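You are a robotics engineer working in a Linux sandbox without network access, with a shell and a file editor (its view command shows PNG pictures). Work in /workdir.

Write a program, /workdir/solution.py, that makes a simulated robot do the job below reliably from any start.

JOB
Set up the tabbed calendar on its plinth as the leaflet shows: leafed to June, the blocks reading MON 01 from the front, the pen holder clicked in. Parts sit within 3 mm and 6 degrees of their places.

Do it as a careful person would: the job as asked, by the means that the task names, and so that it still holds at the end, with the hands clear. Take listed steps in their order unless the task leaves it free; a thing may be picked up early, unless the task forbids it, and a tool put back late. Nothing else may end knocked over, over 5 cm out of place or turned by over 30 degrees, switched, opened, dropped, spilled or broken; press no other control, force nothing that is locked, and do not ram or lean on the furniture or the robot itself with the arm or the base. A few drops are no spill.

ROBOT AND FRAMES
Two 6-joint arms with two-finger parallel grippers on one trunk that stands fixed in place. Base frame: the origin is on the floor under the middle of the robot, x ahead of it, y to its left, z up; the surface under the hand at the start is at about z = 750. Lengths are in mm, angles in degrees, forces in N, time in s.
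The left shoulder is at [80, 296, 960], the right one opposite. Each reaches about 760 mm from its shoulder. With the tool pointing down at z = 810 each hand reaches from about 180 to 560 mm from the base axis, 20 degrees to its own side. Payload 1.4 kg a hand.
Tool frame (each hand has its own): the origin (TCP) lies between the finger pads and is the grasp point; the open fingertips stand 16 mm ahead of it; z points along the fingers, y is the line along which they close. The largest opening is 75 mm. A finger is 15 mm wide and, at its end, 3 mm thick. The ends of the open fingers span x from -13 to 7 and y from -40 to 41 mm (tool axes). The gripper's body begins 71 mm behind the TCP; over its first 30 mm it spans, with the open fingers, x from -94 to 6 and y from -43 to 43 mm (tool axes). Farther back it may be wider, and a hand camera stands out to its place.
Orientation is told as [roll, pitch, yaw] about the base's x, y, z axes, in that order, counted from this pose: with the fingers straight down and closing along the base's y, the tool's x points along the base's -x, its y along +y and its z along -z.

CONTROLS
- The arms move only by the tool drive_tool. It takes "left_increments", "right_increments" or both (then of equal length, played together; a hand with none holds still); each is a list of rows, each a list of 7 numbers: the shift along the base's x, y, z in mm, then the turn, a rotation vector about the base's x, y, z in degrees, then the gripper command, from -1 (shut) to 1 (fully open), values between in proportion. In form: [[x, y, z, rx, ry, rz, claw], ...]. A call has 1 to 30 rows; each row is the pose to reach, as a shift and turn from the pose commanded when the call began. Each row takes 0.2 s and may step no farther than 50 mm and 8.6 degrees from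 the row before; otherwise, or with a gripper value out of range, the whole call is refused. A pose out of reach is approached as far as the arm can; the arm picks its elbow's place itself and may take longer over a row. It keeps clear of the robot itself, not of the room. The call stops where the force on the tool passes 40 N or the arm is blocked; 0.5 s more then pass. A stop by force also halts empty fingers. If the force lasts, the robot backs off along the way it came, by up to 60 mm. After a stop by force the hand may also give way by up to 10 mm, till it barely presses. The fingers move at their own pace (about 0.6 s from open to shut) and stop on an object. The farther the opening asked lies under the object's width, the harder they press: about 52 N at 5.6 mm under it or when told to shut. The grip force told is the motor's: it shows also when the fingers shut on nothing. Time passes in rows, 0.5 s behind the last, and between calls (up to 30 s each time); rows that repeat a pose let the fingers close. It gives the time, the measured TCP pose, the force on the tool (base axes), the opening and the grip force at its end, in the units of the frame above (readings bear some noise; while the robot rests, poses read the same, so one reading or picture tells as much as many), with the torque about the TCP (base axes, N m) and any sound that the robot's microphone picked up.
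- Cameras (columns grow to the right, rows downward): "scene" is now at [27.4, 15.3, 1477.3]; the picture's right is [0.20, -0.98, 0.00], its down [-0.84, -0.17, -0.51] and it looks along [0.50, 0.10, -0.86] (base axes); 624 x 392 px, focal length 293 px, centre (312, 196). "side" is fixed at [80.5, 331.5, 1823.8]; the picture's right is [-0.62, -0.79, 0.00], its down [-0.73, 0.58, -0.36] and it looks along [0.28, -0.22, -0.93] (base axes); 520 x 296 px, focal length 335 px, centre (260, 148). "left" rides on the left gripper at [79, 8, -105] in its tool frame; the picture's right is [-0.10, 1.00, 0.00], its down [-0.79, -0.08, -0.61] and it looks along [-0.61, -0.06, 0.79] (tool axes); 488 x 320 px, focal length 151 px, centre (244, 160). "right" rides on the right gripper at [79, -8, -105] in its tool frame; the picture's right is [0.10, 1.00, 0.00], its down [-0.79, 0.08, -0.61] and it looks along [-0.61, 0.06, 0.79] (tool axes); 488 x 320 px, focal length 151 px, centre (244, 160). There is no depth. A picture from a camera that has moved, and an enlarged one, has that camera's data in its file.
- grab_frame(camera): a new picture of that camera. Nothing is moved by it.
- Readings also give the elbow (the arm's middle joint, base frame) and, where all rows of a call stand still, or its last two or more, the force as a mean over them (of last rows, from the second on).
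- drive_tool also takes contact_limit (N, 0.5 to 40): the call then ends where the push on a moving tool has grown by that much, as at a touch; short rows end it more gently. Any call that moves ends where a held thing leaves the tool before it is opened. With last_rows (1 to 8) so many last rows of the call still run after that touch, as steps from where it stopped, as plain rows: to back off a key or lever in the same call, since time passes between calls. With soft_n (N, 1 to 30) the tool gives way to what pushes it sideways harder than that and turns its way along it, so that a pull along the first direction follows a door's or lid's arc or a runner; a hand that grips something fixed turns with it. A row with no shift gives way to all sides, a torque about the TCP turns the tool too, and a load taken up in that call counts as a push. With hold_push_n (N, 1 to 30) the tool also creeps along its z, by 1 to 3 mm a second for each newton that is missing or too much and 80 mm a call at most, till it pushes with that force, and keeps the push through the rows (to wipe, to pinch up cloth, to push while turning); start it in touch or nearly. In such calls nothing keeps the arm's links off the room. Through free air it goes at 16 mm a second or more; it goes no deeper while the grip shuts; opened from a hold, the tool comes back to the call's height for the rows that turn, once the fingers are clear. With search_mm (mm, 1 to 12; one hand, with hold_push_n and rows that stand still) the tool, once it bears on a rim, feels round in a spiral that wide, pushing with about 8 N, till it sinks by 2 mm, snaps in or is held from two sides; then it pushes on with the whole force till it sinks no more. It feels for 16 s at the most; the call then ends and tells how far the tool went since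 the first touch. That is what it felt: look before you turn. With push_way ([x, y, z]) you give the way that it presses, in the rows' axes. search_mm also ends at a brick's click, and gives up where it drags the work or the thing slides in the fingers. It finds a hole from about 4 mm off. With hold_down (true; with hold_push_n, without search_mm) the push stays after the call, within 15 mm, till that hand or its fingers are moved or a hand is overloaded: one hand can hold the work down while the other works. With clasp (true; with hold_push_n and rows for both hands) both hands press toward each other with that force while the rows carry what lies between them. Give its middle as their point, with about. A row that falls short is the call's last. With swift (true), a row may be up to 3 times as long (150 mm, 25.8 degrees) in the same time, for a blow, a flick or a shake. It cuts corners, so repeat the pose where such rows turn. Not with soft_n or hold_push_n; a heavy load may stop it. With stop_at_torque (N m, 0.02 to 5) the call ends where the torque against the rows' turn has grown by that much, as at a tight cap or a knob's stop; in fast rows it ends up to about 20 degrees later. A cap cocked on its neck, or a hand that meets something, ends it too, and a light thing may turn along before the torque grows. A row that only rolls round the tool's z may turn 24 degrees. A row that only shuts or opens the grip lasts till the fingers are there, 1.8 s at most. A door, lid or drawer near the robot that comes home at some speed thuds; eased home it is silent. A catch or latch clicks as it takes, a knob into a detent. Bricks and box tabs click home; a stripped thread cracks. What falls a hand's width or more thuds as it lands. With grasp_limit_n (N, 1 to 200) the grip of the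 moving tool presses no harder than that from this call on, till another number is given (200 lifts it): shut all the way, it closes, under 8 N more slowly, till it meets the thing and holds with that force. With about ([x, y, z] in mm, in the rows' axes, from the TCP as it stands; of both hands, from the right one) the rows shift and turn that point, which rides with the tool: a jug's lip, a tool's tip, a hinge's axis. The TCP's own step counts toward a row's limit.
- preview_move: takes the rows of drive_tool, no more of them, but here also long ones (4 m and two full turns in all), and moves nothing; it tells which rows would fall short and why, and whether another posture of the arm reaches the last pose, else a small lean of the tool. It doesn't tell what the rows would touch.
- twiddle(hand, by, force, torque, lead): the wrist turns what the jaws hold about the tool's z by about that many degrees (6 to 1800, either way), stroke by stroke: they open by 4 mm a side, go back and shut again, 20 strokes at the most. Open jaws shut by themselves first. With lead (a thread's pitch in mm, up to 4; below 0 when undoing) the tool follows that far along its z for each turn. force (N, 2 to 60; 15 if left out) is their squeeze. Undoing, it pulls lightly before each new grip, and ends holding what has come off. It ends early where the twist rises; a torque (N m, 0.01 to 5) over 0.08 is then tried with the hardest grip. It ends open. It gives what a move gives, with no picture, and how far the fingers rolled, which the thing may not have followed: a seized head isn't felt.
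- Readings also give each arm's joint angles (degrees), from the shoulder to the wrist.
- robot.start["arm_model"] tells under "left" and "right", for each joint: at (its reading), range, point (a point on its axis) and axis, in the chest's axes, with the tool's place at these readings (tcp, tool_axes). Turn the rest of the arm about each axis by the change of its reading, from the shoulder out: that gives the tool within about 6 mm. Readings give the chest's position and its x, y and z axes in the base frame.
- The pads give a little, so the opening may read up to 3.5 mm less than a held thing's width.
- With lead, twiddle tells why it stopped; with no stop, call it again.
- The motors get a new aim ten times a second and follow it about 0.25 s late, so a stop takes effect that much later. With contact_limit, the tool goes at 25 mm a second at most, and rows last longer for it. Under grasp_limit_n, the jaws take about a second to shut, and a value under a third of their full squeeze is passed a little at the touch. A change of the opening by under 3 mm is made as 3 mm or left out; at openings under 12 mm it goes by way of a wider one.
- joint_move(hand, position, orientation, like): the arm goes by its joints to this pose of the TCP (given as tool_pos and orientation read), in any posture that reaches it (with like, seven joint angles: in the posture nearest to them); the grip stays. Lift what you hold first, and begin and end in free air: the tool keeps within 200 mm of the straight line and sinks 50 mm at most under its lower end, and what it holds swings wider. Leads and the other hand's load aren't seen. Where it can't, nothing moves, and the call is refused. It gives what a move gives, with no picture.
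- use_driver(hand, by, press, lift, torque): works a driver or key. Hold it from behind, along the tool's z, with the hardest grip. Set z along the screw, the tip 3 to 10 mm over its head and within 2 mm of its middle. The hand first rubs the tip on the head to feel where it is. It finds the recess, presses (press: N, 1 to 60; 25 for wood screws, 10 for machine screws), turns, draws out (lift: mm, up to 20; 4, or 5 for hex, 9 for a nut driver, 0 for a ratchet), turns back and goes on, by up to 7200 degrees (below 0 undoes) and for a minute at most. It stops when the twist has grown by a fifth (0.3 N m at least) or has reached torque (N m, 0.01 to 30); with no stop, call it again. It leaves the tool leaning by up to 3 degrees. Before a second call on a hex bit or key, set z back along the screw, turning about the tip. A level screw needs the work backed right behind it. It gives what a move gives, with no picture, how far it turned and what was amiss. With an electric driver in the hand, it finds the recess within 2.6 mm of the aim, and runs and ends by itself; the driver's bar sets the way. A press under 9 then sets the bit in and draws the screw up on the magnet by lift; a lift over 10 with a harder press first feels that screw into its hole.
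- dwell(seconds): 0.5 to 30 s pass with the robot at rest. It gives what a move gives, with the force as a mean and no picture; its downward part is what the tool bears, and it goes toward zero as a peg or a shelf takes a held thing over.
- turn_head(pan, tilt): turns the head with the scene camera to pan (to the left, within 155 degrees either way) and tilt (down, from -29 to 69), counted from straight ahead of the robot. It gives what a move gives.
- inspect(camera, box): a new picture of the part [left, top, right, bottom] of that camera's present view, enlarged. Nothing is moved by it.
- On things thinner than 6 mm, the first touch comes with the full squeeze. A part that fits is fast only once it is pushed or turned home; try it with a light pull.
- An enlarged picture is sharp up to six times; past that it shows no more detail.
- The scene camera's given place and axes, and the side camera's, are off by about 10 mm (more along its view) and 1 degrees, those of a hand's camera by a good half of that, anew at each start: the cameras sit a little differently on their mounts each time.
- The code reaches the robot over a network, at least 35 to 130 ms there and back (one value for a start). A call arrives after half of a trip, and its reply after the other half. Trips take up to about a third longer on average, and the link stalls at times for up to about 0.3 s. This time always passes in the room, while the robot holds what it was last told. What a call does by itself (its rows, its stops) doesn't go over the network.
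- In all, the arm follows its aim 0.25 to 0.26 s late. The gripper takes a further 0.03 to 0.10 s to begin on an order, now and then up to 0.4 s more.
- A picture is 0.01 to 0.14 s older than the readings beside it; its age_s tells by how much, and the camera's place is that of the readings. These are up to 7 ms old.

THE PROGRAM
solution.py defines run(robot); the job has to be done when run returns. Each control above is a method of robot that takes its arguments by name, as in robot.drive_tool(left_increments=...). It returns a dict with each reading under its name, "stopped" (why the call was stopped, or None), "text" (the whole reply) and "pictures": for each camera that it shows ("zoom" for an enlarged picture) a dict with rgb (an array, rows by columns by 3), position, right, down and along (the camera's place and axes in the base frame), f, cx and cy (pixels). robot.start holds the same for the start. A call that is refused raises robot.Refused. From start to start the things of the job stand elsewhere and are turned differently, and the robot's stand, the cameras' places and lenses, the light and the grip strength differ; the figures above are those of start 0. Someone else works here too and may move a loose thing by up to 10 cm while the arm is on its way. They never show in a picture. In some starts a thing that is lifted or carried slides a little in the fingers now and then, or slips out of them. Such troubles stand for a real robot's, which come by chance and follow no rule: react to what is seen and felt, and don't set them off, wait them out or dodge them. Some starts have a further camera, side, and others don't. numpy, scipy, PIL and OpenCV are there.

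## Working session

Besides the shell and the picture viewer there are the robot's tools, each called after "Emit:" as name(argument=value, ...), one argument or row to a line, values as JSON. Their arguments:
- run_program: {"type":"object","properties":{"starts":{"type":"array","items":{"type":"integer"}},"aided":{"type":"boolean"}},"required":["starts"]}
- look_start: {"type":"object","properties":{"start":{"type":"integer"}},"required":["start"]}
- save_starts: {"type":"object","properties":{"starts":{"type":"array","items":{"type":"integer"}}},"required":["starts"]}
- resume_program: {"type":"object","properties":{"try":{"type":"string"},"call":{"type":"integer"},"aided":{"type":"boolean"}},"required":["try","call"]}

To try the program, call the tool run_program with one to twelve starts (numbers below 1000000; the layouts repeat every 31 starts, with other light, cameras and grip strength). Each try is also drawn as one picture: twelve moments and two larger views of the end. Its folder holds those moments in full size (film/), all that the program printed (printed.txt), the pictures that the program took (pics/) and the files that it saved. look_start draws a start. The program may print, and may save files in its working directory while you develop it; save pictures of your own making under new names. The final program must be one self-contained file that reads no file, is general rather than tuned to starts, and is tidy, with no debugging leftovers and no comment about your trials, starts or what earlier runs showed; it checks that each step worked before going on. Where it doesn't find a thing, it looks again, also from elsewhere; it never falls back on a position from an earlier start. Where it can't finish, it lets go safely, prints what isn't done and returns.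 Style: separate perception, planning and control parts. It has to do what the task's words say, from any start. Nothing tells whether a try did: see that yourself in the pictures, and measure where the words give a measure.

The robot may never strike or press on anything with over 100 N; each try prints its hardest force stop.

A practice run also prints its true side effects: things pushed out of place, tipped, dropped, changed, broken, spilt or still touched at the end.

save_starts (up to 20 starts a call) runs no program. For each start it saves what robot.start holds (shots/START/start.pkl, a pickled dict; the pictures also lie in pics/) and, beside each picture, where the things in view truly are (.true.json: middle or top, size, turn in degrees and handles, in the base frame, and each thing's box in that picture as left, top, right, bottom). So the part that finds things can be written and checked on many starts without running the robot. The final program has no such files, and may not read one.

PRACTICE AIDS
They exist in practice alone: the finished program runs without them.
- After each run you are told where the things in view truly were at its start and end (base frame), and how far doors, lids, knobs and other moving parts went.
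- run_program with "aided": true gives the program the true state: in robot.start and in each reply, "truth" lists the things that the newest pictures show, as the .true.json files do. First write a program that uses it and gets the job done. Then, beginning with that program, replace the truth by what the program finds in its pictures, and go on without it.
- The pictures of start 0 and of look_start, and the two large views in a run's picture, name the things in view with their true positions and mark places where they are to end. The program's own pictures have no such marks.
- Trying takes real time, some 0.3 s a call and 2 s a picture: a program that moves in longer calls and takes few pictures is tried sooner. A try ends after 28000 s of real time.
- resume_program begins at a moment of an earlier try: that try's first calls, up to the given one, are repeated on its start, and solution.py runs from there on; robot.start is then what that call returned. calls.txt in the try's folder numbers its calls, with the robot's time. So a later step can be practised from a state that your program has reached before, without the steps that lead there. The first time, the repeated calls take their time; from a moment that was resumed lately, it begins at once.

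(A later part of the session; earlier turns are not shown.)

```bash
cd /workdir && ls && wc -l src/*.py dev/*.py && cat src/geometry.py src/vision.py
```

```text
dbg
dev
mont.py
pics
py
runs
shots
show
solution.py
src
start0
  265 src/arms.py
   83 src/cell.py
   70 src/eyes.py
  115 src/geometry.py
  168 src/job.py
  125 src/parts.py
  125 src/plans.py
  179 src/room.py
  271 src/vision.py
   77 dev/base.py
   27 dev/grips.py
   53 dev/kin.py
   48 dev/lab.py
   56 dev/lab2.py
   64 dev/lab3.py
   21 dev/mdl0.py
   15 dev/off.py
   40 dev/offroom.py
   56 dev/util.py
 1858 total
# ======================================================================
# Geometry: poses are 4 x 4 matrices, lengths are mm, angles are degrees
# ======================================================================
import itertools

import cv2
import numpy as np
from scipy.spatial.distance import cdist
from scipy.spatial.transform import Rotation

X, Y, Z = np.eye(3)
TOOL_DOWN = np.diag([-1.0, 1.0, -1.0])


def unit(v):
    v = np.asarray(v, float)
    return v / np.maximum(np.linalg.norm(v, axis=-1, keepdims=True), 1e-12)


def length(v):
    return float(np.linalg.norm(v))


def wrap(angle, period=360.0):
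    return (angle + period / 2) % period - period / 2


def turn(rotvec):
    return Rotation.from_rotvec(np.radians(rotvec)).as_matrix()


def rx(angle):
    return turn(angle * X)


def ry(angle):
    return turn(angle * Y)


def rz(angle):
    return turn(angle * Z)


def rotvec_of(rotation):
    return np.degrees(Rotation.from_matrix(rotation[:3, :3]).as_rotvec())


def angle_between(a, b):
    return float(np.degrees(np.arccos(np.clip(unit(a) @ unit(b), -1, 1))))


def nearest_rotation(matrix):
    u, _, v = np.linalg.svd(matrix)
    return u @ v


def axes_from(z, y):
    """The rotation with this z axis whose y axis lies nearest to y."""
    z = unit(z)
    y = unit(y - z * (z @ y))
    return np.column_stack([np.cross(y, z), y, z])


def pose(rotation=None, position=(0, 0, 0)):
    result = np.eye(4)
    if rotation is not None:
        result[:3, :3] = rotation[:3, :3]
    result[:3, 3] = position
    return result


def offset(x=0.0, y=0.0, z=0.0):
    return pose(None, (x, y, z))


def inverse(frame):
    return pose(frame[:3, :3].T, -frame[:3, :3].T @ frame[:3, 3])


def place_of(frame):
    return frame[:3, 3].copy()


def yaw_of(frame):
    return float(np.degrees(np.arctan2(frame[1, 0], frame[0, 0])))


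def tilt_of(frame):
    return angle_between(frame[:3, 2], Z)


def transform(frame, points):
    return np.asarray(points, float) @ frame[:3, :3].T + frame[:3, 3]


def shifted(frame, shift):
    return pose(frame, frame[:3, 3] + shift)


def turned_about(frame, rotation, centre):
    return pose(rotation @ frame[:3, :3], centre + rotation @ (frame[:3, 3] - centre))


def nudged(frame, step):
    """The frame after a shift and a turn about its own origin, both in the outer axes."""
    return pose(turn(step[3:6]) @ frame[:3, :3], frame[:3, 3] + step[:3])


def difference(goal, start):
    """The step for which nudged(start, step) is goal."""
    return np.r_[goal[:3, 3] - start[:3, 3], rotvec_of(goal[:3, :3] @ start[:3, :3].T)]


def box_corners(low, high):
    return np.array(list(itertools.product(*zip(low, high))), float)
from geometry import *
# ======================================================================
# Perception, general part: pictures, and fitting edge models to them
# ======================================================================
PLAIN = np.zeros(3)
LIGHTER = np.ones(3) / np.sqrt(3)
DARKER = -LIGHTER


class View:
    """A picture together with the camera that took it."""

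    def __init__(self, picture, camera):
        self.rgb = np.asarray(picture["rgb"], np.float32)[..., :3]
        self.size = np.array(self.rgb.shape[1::-1])
        self.focal = picture["f"]
        self.centre = np.array([picture["cx"], picture["cy"]])
        self.camera = camera
        self.smooth = cv2.GaussianBlur(self.rgb, (0, 0), 0.7)
        self.free = np.ones(self.rgb.shape[:2], np.uint8)

    @property
    def eye(self):
        return self.camera[:3, 3]

    def project(self, points):
        local = (np.asarray(points, float) - self.eye) @ self.camera[:3, :3]
        return local[..., :2] / np.maximum(local[..., 2:], 1.0) * self.focal + self.centre

    def rays(self, pixels):
        flat = (np.asarray(pixels, float) - self.centre) / self.focal
        return np.concatenate([flat, np.ones_like(flat[..., :1])], -1) @ self.camera[:3, :3].T

    def on_level(self, pixels, height):
        rays = self.rays(pixels)
        return self.eye + rays * (height - self.eye[2]) / np.minimum(rays[..., 2:], -1e-3)

    def scale_at(self, point):
        """Pixels per mm at this point."""
        return self.focal / max((point - self.eye) @ self.camera[:3, 2], 20.0)

    def read(self, image, pixels):
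        """The image's values at any array of pixel places."""
        flat = np.clip(pixels, -9, 9999).reshape(-1, 2).astype(np.float32) - 0.5
        padded = np.pad(flat, ((0, 512 - len(flat) % 512), (0, 0))).reshape(-1, 512, 2)
        values = cv2.remap(image, padded, None, cv2.INTER_LINEAR, borderMode=cv2.BORDER_REPLICATE)
        values = values.reshape(-1, *image.shape[2:])[:len(flat)]
        return values.reshape(*pixels.shape[:-1], *image.shape[2:])

    def colours(self, points):
        return self.read(self.smooth, self.project(points))

    def shows(self, pixels, border=2):
        inside = ((pixels > border) & (pixels < self.size - border)).all(-1)
        return inside & (self.read(self.free, pixels) > 0)

    def hide(self, points, margin=3):
        """Marks the outline of a convex body as blocking the view."""
        hull = cv2.convexHull(np.clip(self.project(points), -9999, 9999).astype(np.int32))
        cv2.fillConvexPoly(self.free, hull, 0)
        cv2.polylines(self.free, [hull], True, 0, 2 * int(margin) + 1)


class Edges:
    """The edges of a part, in its own frame, cut into short straight pieces.

    A piece shows while the camera lies ahead of both of its two facings. It is looked for as
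    a rise of its tint (a colour mix) in the direction of its side, or as any change of colour
    if its tint is PLAIN.
    """

    def __init__(self, piece=10.0):
        self.piece = piece
        self.table = np.zeros((0, 6, 3))

    @property
    def ends(self):
        return self.table[:, :2]

    def line(self, a, b, facings, side, tint, trim=0.8):
        a, b = np.array(a, float), np.array(b, float)
        along = unit(b - a)
        count = max(1, round(length(b - a) / self.piece + 0.01))
        knots = np.linspace(a + trim * along, b - trim * along, count + 1)
        rest = np.tile(np.array([*unit(facings), side, tint], float), (count, 1, 1))
        self.table = np.r_[self.table, np.concatenate([knots[:-1, None], knots[1:, None], rest], 1)]
        return self

    def rim(self, points, normal, inward, tint, trim=0.8):
        """The border of a flat face with this normal."""
            self.line(a, b, (normal, normal), inward, tint, trim)
        return self

    def box(self, low, high, tint, crease=PLAIN):
        """A box, whose outline has this tint; crease is that of a side as against the top."""
        bounds = np.array([low, high], float)
        for axis in range(3):
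            i, j = sorted({0, 1, 2} - {axis})
            for side_i, side_j in itertools.product((0, 1), repeat=2):
                ends = bounds.copy()
                ends[:, i], ends[:, j] = bounds[side_i, i], bounds[side_j, j]
                first, second = np.eye(3)[[i, j]] * [[2 * side_i - 1], [2 * side_j - 1]]
                self.line(*ends, (first, -second), -second, tint)
                self.line(*ends, (-first, second), -first, tint)
                self.line(*ends, (first, second), -second, crease if j == 2 else PLAIN)
        return self

    def ring(self, centre, radius, tint, count=16):
        angles = np.linspace(0, 2 * np.pi, count + 1)
        spokes = np.c_[np.cos(angles), np.sin(angles), 0 * angles]
        points = centre + spokes * radius * 2 / (1 + np.cos(np.pi / count))
            self.line(a, b, (Z, Z), unit(centre - (a + b) / 2), tint, trim=0)
        return self

    def add(self, other, frame):
        table = other.table.copy()
        table[:, :5] = table[:, :5] @ frame[:3, :3].T
        table[:, :2] += frame[:3, 3]
        self.table = np.r_[self.table, table]
        return self

    def seen_from(self, eye):
        """The ends, sides and tints of the pieces that show from this place."""
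        facing = (self.table[:, 2:4] * unit(eye - self.ends.mean(1))[:, None]).sum(-1)
        shown = self.table[facing.min(1) > 0.02]
        return shown[:, :2], shown[:, 4], shown[:, 5]


def edge_pieces(view, model, frame):
    """Where the model's visible pieces lie: ends in space and in the picture, normals, tints."""
    ends, sides, tints = model.seen_from(transform(inverse(frame), view.eye))
    ends, sides = transform(frame, ends), sides @ frame[:3, :3].T
    pixels = view.project(ends)
    along = pixels[:, 1] - pixels[:, 0]
    normals = unit(along[:, ::-1] * [1, -1])
    toward = view.project(ends.mean(1) + sides) - view.project(ends.mean(1))
    normals *= np.where((normals * toward).sum(-1) < 0, -1, 1)[:, None]
    keep = view.shows(pixels).all(1) & (np.linalg.norm(along, axis=-1) > 1.5)
    return ends[keep], pixels[keep], normals[keep], tints[keep]


def edge_strength(rise, level, tints):
    """How much like the wanted edge each colour step is, for its brightness."""
    tinted = np.abs(tints).sum(-1) > 0
    strength = np.where(tinted, np.maximum((rise * tints).sum(-1), 0), np.linalg.norm(rise, axis=-1))
    return strength, strength / (level + 25)


def find_edges(view, model, frame, reach):
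    """For each visible piece, the edge found within reach (mm) to its sides.

    Gives the pieces' middles, the pixels found, the edges' normals and their clearness (0 to 1).
    """
    ends, pixels, normals, tints = edge_pieces(view, model, frame)
    middles = ends.mean(1)
    if not len(ends):
        return middles, pixels[:, 0], normals, np.zeros(0)
    depth = np.maximum((middles - view.eye) @ view.camera[:3, 2], 20)
    span = np.clip(reach * view.focal / depth, 2.0, 70.0)
    steps = np.arange(-int(span.max()) - 3, int(span.max()) + 3.1, 0.5)
    share = np.linspace(0.08, 0.92, 6)[None, :, None]
    base = pixels[:, :1] * (1 - share) + pixels[:, 1:] * share
    probes = base[:, :, None] + steps[:, None] * normals[:, None, None]
    profile = view.read(view.smooth, probes).mean(1)
    rise = profile[:, 4:] - profile[:, :-4]
    steps = steps[2:-2]
    strength, contrast = edge_strength(rise, profile[:, 2:-2].mean(-1), tints[:, None])
    peaks = np.zeros_like(strength, bool)
    peaks[:, 1:-1] = (strength[:, 1:-1] >= strength[:, :-2]) & (strength[:, 1:-1] > strength[:, 2:])
    peaks &= (np.abs(steps) <= span[:, None]) & view.shows(probes[:, 2, 2:-2])
    clear = contrast / (contrast + 0.15) * peaks
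    best = np.clip((clear * np.exp(-0.7 * (steps / span[:, None]) ** 2)).argmax(1), 1, len(steps) - 2)
    rows = np.arange(len(best))
    before, at, after = (strength[rows, best + k] for k in (-1, 0, 1))
    fraction = np.clip(0.5 * (after - before) / np.maximum(2 * at - before - after, 1e-6), -0.5, 0.5)
    found = view.project(middles) + (steps[best] + 0.5 * fraction)[:, None] * normals
    return middles, found, normals, np.clip((clear[rows, best] - 0.15) / 0.4, 0, 1)


class Fit:
    """A fitted pose, the share and the number of pieces that lie on edges, and its spread."""

    def __init__(self, frame, support, count, spread):
        self.frame, self.support, self.count, self.spread = frame, support, count, spread


def fit_edges(views, model, guess, doubt, reaches=(4, 2.5, 1.5, 1), start=None):
    """Moves a model from its guessed pose onto the edges in the views.

    doubt tells how far the guess may be off: three shifts and three turns, in the outer axes.
    """
    prior = np.diag(1 / np.square(np.asarray(doubt, float)))
    frame = guess if start is None else start
    normal, support, count = prior, 0.0, 0
    for reach in reaches:
        found = [find_edges(view, model, frame, reach) for view in views]
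        local = [transform(inverse(frame), each[0]) for each in found]
        for _ in range(4):
            normal, pull, near = prior.copy(), prior @ difference(guess, frame), []
            for view, points, (_, pixels, normals, clear) in zip(views, local, found):
                points = transform(frame, points)
                depth = np.maximum((points - view.eye) @ view.camera[:3, 2], 20)
                at = view.project(points)
                lean = -((at - view.centre) * normals).sum(-1, keepdims=True) / view.focal
                slope = np.c_[normals, lean] @ view.camera[:3, :3].T * (view.focal / depth)[:, None]
                slope = np.c_[slope, np.radians(np.cross(points - frame[:3, 3], slope))]
                miss = ((pixels - at) * normals).sum(-1)
                noise = np.hypot(0.5, 0.15 * view.focal / depth)
                width = np.maximum(noise, 0.3 * reach * view.focal / depth)
                weight = clear / (1 + (miss / width) ** 2) ** 2 / noise ** 2
                normal += slope.T @ (slope * weight[:, None])
                pull += slope.T @ (miss * weight)
                near.append((np.abs(miss) < 1.6 * noise) * np.minimum(2 * clear, 1))
            frame = nudged(frame, np.linalg.solve(normal, pull))
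        near = np.concatenate(near)
        support, count = (float(near.mean()) if len(near) else 0.0), int(near.sum())
    return Fit(frame, support, count, np.sqrt(np.diag(np.linalg.inv(normal))))


def rank_poses(view, model, frames, blur):
    """A score for each of many similar poses: how well the model's edges lie on edges there."""
    frames = np.asarray(frames)
    ends, sides, tints = model.seen_from(transform(inverse(frames[0]), view.eye))
    if not len(ends):
        return np.zeros(len(frames))
    sigma = float(np.clip(blur * view.scale_at(transform(frames[0], ends.mean((0, 1)))), 0.7, 25))
    image = cv2.GaussianBlur(view.rgb, (0, 0), sigma)
    middles = ends.mean(1)
    points = np.concatenate([middles, middles + unit(ends[:, 1] - ends[:, 0]), middles + sides])
    pixels = view.project(points @ frames[:, :3, :3].transpose(0, 2, 1) + frames[:, None, :3, 3])
    centres, ahead, aside = np.split(pixels, 3, axis=1)
    normals = unit((ahead - centres)[..., ::-1] * [1, -1])
    normals *= np.sign((normals * (aside - centres)).sum(-1, keepdims=True))
    inner, outer = (view.read(image, centres + side * 1.3 * sigma * normals) for side in (1, -1))
    _, contrast = edge_strength(inner - outer, (inner + outer).mean(-1) / 2, tints)
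    return np.where(view.shows(centres), contrast / (contrast + 0.2), 0.15).mean(1)


def search_pose(view, model, guess, doubt, size, seed):
    """Narrows a cloud of poses round the guess down on those that suit the picture best."""
    chance = np.random.default_rng(seed)
    doubt = np.asarray(doubt, float)
    mean, spread = np.zeros(6), np.eye(6)
    lever = np.repeat([1.0, np.radians(size)], 3) * doubt
    for _ in range(8):
        draws = chance.multivariate_normal(mean, spread, 300)
        draws[0] = mean
        frames = np.tile(guess, (len(draws), 1, 1))
        frames[:, :3, :3] = turn(draws[:, 3:] * doubt[3:]) @ guess[:3, :3]
        frames[:, :3, 3] += draws[:, :3] * doubt[:3]
        across = np.linalg.eigvalsh(spread * np.outer(lever, lever))[-2]
        blur = np.clip(0.4 * np.sqrt(across), 0.02 * size, 0.08 * size + 1)
        scores = rank_poses(view, model, frames, blur) - 0.001 * (draws ** 2).sum(1)
        best = draws[np.argsort(-scores)[:20]]
        mean, spread = best[:10].mean(0), 0.85 * np.cov(best.T) + 0.15 * spread
    return nudged(guess, mean * doubt)


def locate(view, model, guess, doubt, enough=0.7):
    """The model's pose in one picture; searches widely if the nearest fit is not good enough."""
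    size = length(model.ends.std((0, 1)))
    best = fit_edges([view], model, guess, doubt)
    for seed in range(4):
        if best.support >= enough + 0.1 * (seed == 0):
            break
        start = search_pose(view, model, guess, doubt, size, seed)
        fit = fit_edges([view], model, guess, doubt, start=start)
        best = max(best, fit, key=lambda each: each.count * each.support)
    return best
```

```bash
cd /workdir && cat src/parts.py src/arms.py
```

```text
from vision import *
# ======================================================================
# The parts: their sizes, and edge models of them
# ======================================================================
PAD_TOP = 755.0
PLINTH_TOP = 773.0

# Plinth frame: origin in the middle of its top, x to its right, y to its back.
PLINTH_LOW, PLINTH_HIGH = np.array([-162.5, -90, -18]), np.array([162.5, 90, 0])
PLINTH_CORNERS = box_corners(PLINTH_LOW, PLINTH_HIGH)
RECESS_DEPTH = 5.0
GROOVES = np.array([[-17.6, -8.1, 0], [-17.6, 72.0, 0]])
GROOVE_SIZE = np.array([268.8, 11.6])
POCKETS = {"weekday": np.array([-79.6, -62.4, 0]), "white": np.array([-22.7, -62.4, 0]),
           "red": np.array([18.3, -62.4, 0])}
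HOLE = np.array([134.1, -53.4, 0])

# Block frames: origin in the middle, z up; the weekday block reads MON from -y.
BLOCK_SIZES = {"weekday": np.array([62.0, 30, 30]), "white": np.full(3, 30.0), "red": np.full(3, 30.0)}

# Calendar frame: origin in the middle of the ring axis, x to the right, y from foot to rings,
# z out of the front page.
HALF_WIDTH, FOOT, PAGE_FOOT = 109.0, -171.4, -138.5
TAB_END, TAB_PITCH, TAB_HEIGHT = 133.0, 21.43, 20.1
EAR_END, EAR_TOP = 128.5, -144.5
FRONT_FACE, BACK_FACE = -1.8, -7.0
HINGE, SPREAD = np.array([0, -8, -4.4]), 28.0
CALENDAR_BOX = ([-TAB_END, FOOT, BACK_FACE], [TAB_END, 7, 5])
BACK_BOARD_BOX = ([-TAB_END, FOOT - HINGE[1], -8], [TAB_END, 0, 1])
BACK_BOARD = offset(*HINGE) @ pose(rx(SPREAD))
STANDING = offset(*GROOVES[0] - RECESS_DEPTH * Z) @ pose(rx(90 - SPREAD / 2)) @ offset(0, -FOOT, 3)
TENT_CORNERS = np.r_[box_corners(*CALENDAR_BOX), transform(BACK_BOARD, box_corners(*BACK_BOARD_BOX))]
JUNE = 5
TAB_COLOURS = np.array([[48, 98, 175], [118, 68, 160], [52, 142, 92],
                        [205, 168, 42], [215, 105, 52], [178, 48, 55]], float)

# Holder, pen and rack frames: origin in the middle of the underside, z up.
SHAPES = {"plinth": [(PLINTH_LOW, PLINTH_HIGH)], "calendar": [CALENDAR_BOX],
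          "riser": [([-80, -140, -45], [80, -25, BACK_FACE - 1])],
          "rack": [([-55, -25, 0], [55, 25, 34])],
          "holder": [([-12, -12, 0], [12, 12, 14]), ([-9, -9, 14], [9, 9, 56])],
          "pen": [([-5, -5, 0], [5, 5, 134])],
          **{name: [(-size / 2, size / 2)] for name, size in BLOCK_SIZES.items()}}

WOOD_TINT = unit([1, -1, 0])
BOARD_TINT = unit([-1, -0.2, 1.2])


def chroma(colour):
    return unit(colour - np.mean(colour, -1, keepdims=True))


def add_recess(edges, centre, size):
    """The rim of a rectangular recess, and the foot of each wall that can be seen."""
    corners = centre + np.array([[-1, -1, 0], [1, -1, 0], [1, 1, 0], [-1, 1, 0]]) * np.r_[size, 0] / 2
    for k, wall in enumerate((Y, -X, -Y, X)):
        a, b = corners[k], corners[(k + 1) % 4]
        sunk = 2.2 * wall - 4.7 * Z
        edges.line(a, b, (Z, wall), wall - Z, DARKER, trim=1.5)
        edges.line(a, b, (Z, -wall), wall, DARKER, trim=1.5)
        edges.line(a + sunk, b + sunk, (wall - 0.15 * Z, (size[1 - k % 2] - 2) * Z - 5 * wall), Z, DARKER, trim=2.5)


def plinth_edges():
    edges = Edges(14).box(PLINTH_LOW, PLINTH_HIGH, WOOD_TINT, crease=DARKER)
    for groove in GROOVES:
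        add_recess(edges, groove, GROOVE_SIZE)
    for name, pocket in POCKETS.items():
        add_recess(edges, pocket, BLOCK_SIZES[name][:2] + [3.5, 4.2])
    return edges.ring(HOLE - 0.8 * Z, 5.5, DARKER, count=10)


def tab_corners(month):
    """The corners of a month's tab (January is 0) while its leaf lies on the front board."""
    side = 1 - 2 * (month % 2)
    low = PAGE_FOOT + month // 2 * TAB_PITCH
    corners = np.array([[HALF_WIDTH, low, 0], [TAB_END, low, 0],
                        [TAB_END, low + TAB_HEIGHT, 0], [HALF_WIDTH, low + TAB_HEIGHT, 0]]) * [side, 1, 1]
    corners[:, 2] = 1 + (3.7 - 0.42 * month) * corners[:, 1] / PAGE_FOOT
    return corners


def calendar_edges(first_month=0):
    """The front of the calendar, with the leaves from this month on."""
    edges = Edges(15)
    span = np.array([-X, X]) * HALF_WIDTH
    edges.line(*span + [0, FOOT, FRONT_FACE], (Z, Y), Y, BOARD_TINT)
    edges.line(*span + [0, FOOT, FRONT_FACE], (Z, -Y), Y, BOARD_TINT)
    if first_month == 0:
        edges.rim(span + Z, Z, -Y, LIGHTER)
        edges.rim(span + [0, -74.7, 3.0], Z, Y, LIGHTER)
        edges.rim([[-100, -99.6, 3.7], [-3, -99.6, 3.7]], Z, -Y, LIGHTER)
        edges.rim([[1, -86.0, 3.3], [105, -86.0, 3.3]], Z, -Y, LIGHTER)
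    for month in range(first_month, 12):
        corners = tab_corners(month)
        for k in range(4):
            a, b = corners[k], corners[(k + 1) % 4]
            edges.rim([a, b], Z, unit(corners.mean(0) - (a + b) / 2), chroma(TAB_COLOURS[month % 6]))
    return edges


# Tool frame. The outline of the finger on the +y side, with y counted from its pad.
FINGER_INNER = np.array([[-10.3, 0.8, 13.8], [-18.0, 0.8, 5.8], [-24.5, 0.8, -3.2],
                         [-31.6, 0.8, -15.2], [-39.3, 0.8, -27.2], [-43.0, 0.8, -33.2]])
FINGER_OUTER = np.array([[4.4, 2.5, 14.8], [4.4, 4.0, 6.8], [4.3, 5.9, -3.2], [4.6, 7.5, -13.2],
                         [4.9, 11.5, -23.2], [4.8, 15.8, -33.2], [4.7, 20.1, -43.2]])
FINGER_HULL = np.array([[5, 0, 16], [-11, 0, 16], [5, 3, 16], [5, 8, -13], [5, 28, -60],
                        [5, 0, -60], [-25, 0, -3], [-60, 0, -58], [-60, 28, -60]], float)
FINGERTIP = np.array([-3.0, 0, 16])


def finger_points(points, side, opening):
    return (points + [0, opening / 2, 0]) * [1, side, 1]


def finger_edges(opening):
    edges = Edges(6)
    for side in (1, -1):
        edges.rim(finger_points(FINGER_INNER, side, opening), [3, 0, -4], side * Y, DARKER, trim=0.3)
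        edges.rim(finger_points(FINGER_OUTER, side, opening), [3, 0, -4], -side * Y, DARKER, trim=0.3)
    return edges


PLINTH_EDGES = plinth_edges()
CALENDAR_EDGES = [calendar_edges(month) for month in range(JUNE + 1)]
from parts import *
# ======================================================================
# Control: kinematics, and a hand that makes up for friction and offsets
# ======================================================================
ROW_MM, ROW_DEGREES = 44.0, 7.6
FULL_OPENING = 75.0
FINE = (0.7, 0.7, 1.0, 1.0, 1.0, 0.7)


class Chain:
    """The kinematics of one arm."""

    MOVING = [0, 1, 3, 4, 5, 6]

    def __init__(self, model, chest):
        self.rest = np.array(model["at"])[self.MOVING]
        self.low, self.high = np.array(model["range"])[self.MOVING].T
        self.points = transform(chest, np.array(model["point"])[self.MOVING])
        self.axes = unit(np.array(model["axis"])[self.MOVING] @ chest[:3, :3].T)
        self.tool = chest @ pose(nearest_rotation(np.array(model["tool_axes"]).T), model["tcp"])
        self.skews = np.cross(np.eye(3), self.axes[:, None])
        self.squares = self.skews @ self.skews

    def links(self, joints):
        """The tool's pose, and a point on each joint's axis with that axis."""
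        angles = np.radians(joints - self.rest)[:, None, None]
        turns = np.eye(3) + np.sin(angles) * self.skews + (1 - np.cos(angles)) * self.squares
        rotation, shift, points, axes = np.eye(3), np.zeros(3), np.zeros((6, 3)), np.zeros((6, 3))
        for k in range(6):
            points[k], axes[k] = rotation @ self.points[k] + shift, rotation @ self.axes[k]
            rotation = rotation @ turns[k]
            shift = points[k] - rotation @ self.points[k]
        return pose(rotation, shift) @ self.tool, points, axes

    def forward(self, joints):
        return self.links(joints)[0]

    def jacobian(self, joints, point):
        """How a point that rides on the tool shifts and turns for a degree of each joint."""
        _, points, axes = self.links(joints)
        return np.r_[np.radians(np.cross(axes, point - points)).T, axes.T]

    def solve(self, goal, seed):
        """The joint angles nearest to this pose, and by how many mm they miss it."""
        joints = np.array(seed, float)
        for _ in range(30):
            tool, points, axes = self.links(joints)
            miss = difference(goal, tool) * [1, 1, 1, 3, 3, 3]
            if length(miss) < 0.02:
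                break
            slope = np.r_[np.radians(np.cross(axes, tool[:3, 3] - points)).T, 3 * axes.T]
            step = np.linalg.solve(slope.T @ slope + 0.02 * np.eye(6), slope.T @ miss)
            moved = np.clip(joints + step * min(1, 25 / np.abs(step).max()), self.low, self.high)
            if length(moved - joints) < 0.002:
                break
            joints = moved
        return joints, length(miss)

    def room(self, joints):
        """Degrees to the nearest end of a joint's range."""
        return float(np.minimum(joints - self.low, self.high - joints).min())


class Link:
    """The robot and its newest readings."""

    def __init__(self, robot):
        self.robot = robot
        self.readings = dict(robot.start)

    def call(self, control, **arguments):
        reply = getattr(self.robot, control)(**arguments)
        self.readings.update(reply)
        return reply

    def picture(self, camera, box=None):
        if box is None:
            return self.call("grab_frame", camera=camera)["pictures"][camera]
        return self.call("inspect", camera=camera, box=[int(edge) for edge in box])["pictures"]["zoom"]


class Hand:
    """One arm. Poses are true ones: the motors' readings corrected by the offsets learnt so far."""

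    DEAD_BAND = np.array([0.33, 0.75, 0.6, 0.45, 0.45, 0.55])
    RIPPLE = np.array([0.07, 0.15, 0.15, 0.14, 0.14, 0.15])
    POSE_NOISE = np.array([1.5, 1.5, 1.5, 0.3, 0.3, 0.3])
    OFFSET_DOUBT = np.array([1.2, 0.7, 0.8, 3.5, 2.5, 3.5, 18, 14, 8])

    def __init__(self, link, name):
        self.link, self.name = link, name
        readings = link.readings
        chest = pose(nearest_rotation(np.array(readings["chest axes"]).T), readings["chest position"])
        self.chain = Chain(readings["arm_model"][name], chest)
        self.aim = self.motor_pose()
        self.claw = float(np.clip(2 * self.opening / FULL_OPENING - 1, -1, 1))
        self.leads = np.array([-self.DEAD_BAND, self.DEAD_BAND])
        self.offsets, self.offset_spread = np.zeros(9), np.diag(self.OFFSET_DOUBT ** 2)
        self.halted = None

    def reading(self, key):
        return np.array(self.link.readings[f"{self.name}_{key}"], float)

    @property
    def opening(self):
        return float(self.reading("gripper_width"))

    def motor_pose(self):
        rotation = Rotation.from_euler("xyz", self.reading("orientation"), degrees=True).as_matrix()
        return pose(rotation @ TOOL_DOWN, self.reading("tool_pos"))

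    @property
    def joints(self):
        return self.chain.solve(self.motor_pose(), self.reading("joint angles")[Chain.MOVING])[0]

    def pose_at(self, joints):
        return shifted(self.chain.forward(joints + self.offsets[:6]), self.offsets[6:])

    @property
    def pose(self):
        return self.pose_at(self.joints)

    def joints_for(self, goal, seed=None):
        """The motor angles for a true pose, or None if it is out of reach."""
        goal = shifted(goal, -self.offsets[6:])
        for start in (seed, self.chain.rest):
            if start is not None:
                joints, miss = self.chain.solve(goal, start)
                if miss < 0.5:
                    return joints - self.offsets[:6]
        return None

    def room_at(self, goal):
        joints = self.joints_for(goal)
        return -90.0 if joints is None else self.chain.room(joints)

    def offset_slope(self, joints, point):
        return np.c_[self.chain.jacobian(joints, point - self.offsets[6:]), np.eye(6, 3)]

    def spread_at(self, joints, point):
        """The covariance of the pose of a point that rides on the tool."""
        slope = self.offset_slope(joints, point)
        return slope @ self.offset_spread @ slope.T + np.diag(np.square(self.POSE_NOISE))

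    def doubt_at(self, point):
        """How far off a thing at this point may seem to the hand: three shifts and three turns."""
        return np.sqrt(np.diag(self.spread_at(self.joints, point))) + np.repeat([2.5, 0.7], 3)

    def learn_offsets(self, seen, known):
        """Corrects the offsets from the pose at which a part with a known pose was seen."""
        joints, tool = self.joints, self.pose
        slope = self.offset_slope(joints, place_of(tool))
        gain = self.offset_spread @ slope.T @ np.linalg.inv(self.spread_at(joints, place_of(tool)))
        self.offsets += gain @ difference(known @ inverse(seen) @ tool, tool)
        self.offset_spread -= gain @ slope @ self.offset_spread

    def send(self, aims, **options):
        """Drives the motors through these poses. Tells whether the last one was commanded."""
        rows, self.halted = [], None
        for aim in aims:
            before = rows[-1] if rows else self.aim
            step = difference(aim, before)
            count = int(max(length(step[:3]) / 49, length(step[3:]) / 8.4)) + 1
            rows += [nudged(before, step * (k + 1) / count) for k in range(count)]
        for first in range(0, len(rows), 18):
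            part = rows[first:first + 18]
            increments = [[*map(float, difference(row, self.aim)), self.claw] for row in part]
            reply = self.link.call("drive_tool", **{f"{self.name}_increments": increments}, **options)
            self.halted = reply["stopped"] or next((key for key in reply if "out of reach" in key), None)
            self.aim = self.motor_pose() if self.halted else part[-1]
            if self.halted:
                return False
        return True

    def follow(self, path, learn=True, **options):
        """Takes the joints along a path, each commanded ahead by the lead that its friction needs."""
        at, aims = self.joints, []
        for joints in path:
            way = np.clip((joints - at) / 0.08, -1, 1)
            lead = self.leads.mean(0) + way * (self.leads[1] - self.leads[0]) / 2
            aims.append(self.chain.forward(np.clip(joints + lead, self.chain.low + 0.3, self.chain.high - 0.3)))
            at = joints
        done = self.send(aims, **options)
        if done and learn:
            miss = np.clip((at - self.joints) * np.abs(way), -6, 6)
            own = np.clip(miss, -0.3, 0.3)
            self.leads += miss - own + 0.2 * own
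            self.leads[(way > 0).astype(int), np.arange(6)] += 0.35 * own
            half = np.clip((self.leads[1] - self.leads[0]) / 2, 0.5 * self.DEAD_BAND, 1.8 * self.DEAD_BAND)
            self.leads = self.leads.mean(0) + [-half, half]
        return done

    def path_through(self, poses, pace=1.0):
        """Joint angles along straight lines through these poses, or None if one is out of reach."""
        path, before = [self.joints], self.pose
        for goal in poses:
            step = difference(goal, before)
            count = int(max(length(step[:3]) / ROW_MM, length(step[3:]) / ROW_DEGREES) / pace) + 1
            for k in range(count):
                path.append(self.joints_for(nudged(before, step * (k + 1) / count), path[-1]))
                if path[-1] is None:
                    return None
            before = goal
        return path[1:]

    def path_over(self, stops, pace=1.0):
        """Joint angles along straight lines in joint space, eased at the ends of each."""
        path = [self.joints]
        for end in stops:
            start = path[-1]
            knots = [self.chain.forward(joints) for joints in np.linspace(start, end, 9)]
            steps = np.array([difference(b, a) for a, b in zip(knots, knots[1:])])
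            rows = 8 * max(np.linalg.norm(steps[:, :3], axis=1).max() / ROW_MM,
                           np.linalg.norm(steps[:, 3:], axis=1).max() / ROW_DEGREES) / pace
            speeds = np.r_[0.5, np.ones(int(rows)), 0.5]
            path += [start + (end - start) * share for share in np.cumsum(speeds) / speeds.sum()]
        return path[1:]

    def glide(self, *poses, pace=1.0, **options):
        path = self.path_through(poses, pace)
        return path is not None and self.follow(path, **options)

    def swing(self, goal, pace=1.0, **options):
        end = self.joints_for(goal, self.joints)
        return end is not None and self.follow(self.path_over([end], pace), **options)

    def settle(self, goal, point=None, within=FINE, tries=7):
        """Brings a point of the tool frame to its place, moving only the joints that help.

        within gives the error to put up with: three shifts and three turns, in the base axes.
        """
        carried = offset(*(FINGERTIP if point is None else point))
        weights = 1 / np.array(within, float)
        for attempt in range(tries + 1):
            joints = self.joints
            at = self.pose_at(joints) @ carried
            miss = difference(goal @ carried, at) * weights
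            if np.abs(miss).max() < 1 or attempt == tries:
                break
            if np.abs(miss).max() > 8:
                moved = self.glide(goal, pace=0.4)
            else:
                slope = self.chain.jacobian(joints, place_of(at) - self.offsets[6:]) * weights[:, None]
                moved = self.follow([joints + self.steadiest_step(slope, miss)])
            if not moved:
                return False
        return bool(np.abs(miss).max() < 2)

    def steadiest_step(self, slope, miss):
        """The joint step that leaves the least error, given that each joint moved adds its ripple."""
        ripple = (slope ** 2).sum(0) * self.RIPPLE ** 2
        options = []
        for used in list(itertools.product((0.0, 1.0), repeat=6))[1:]:
            part = slope * used
            step = np.linalg.solve(part.T @ part + 0.01 * np.eye(6), part.T @ miss)
            options.append((length(miss - part @ step) ** 2 + ripple @ used, step))
        return min(options, key=lambda option: option[0])[1]

    def lean(self, shift, rows=1):
        """Commands the hand that much farther, so that it presses on what it touches."""
        return self.send([shifted(self.aim, np.multiply(shift, (k + 1) / rows)) for k in range(rows)])

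    def open_to(self, opening, **options):
        self.claw = float(np.clip(2 * opening / FULL_OPENING - 1, -1, 1))
        return self.send([self.aim], **options)
```

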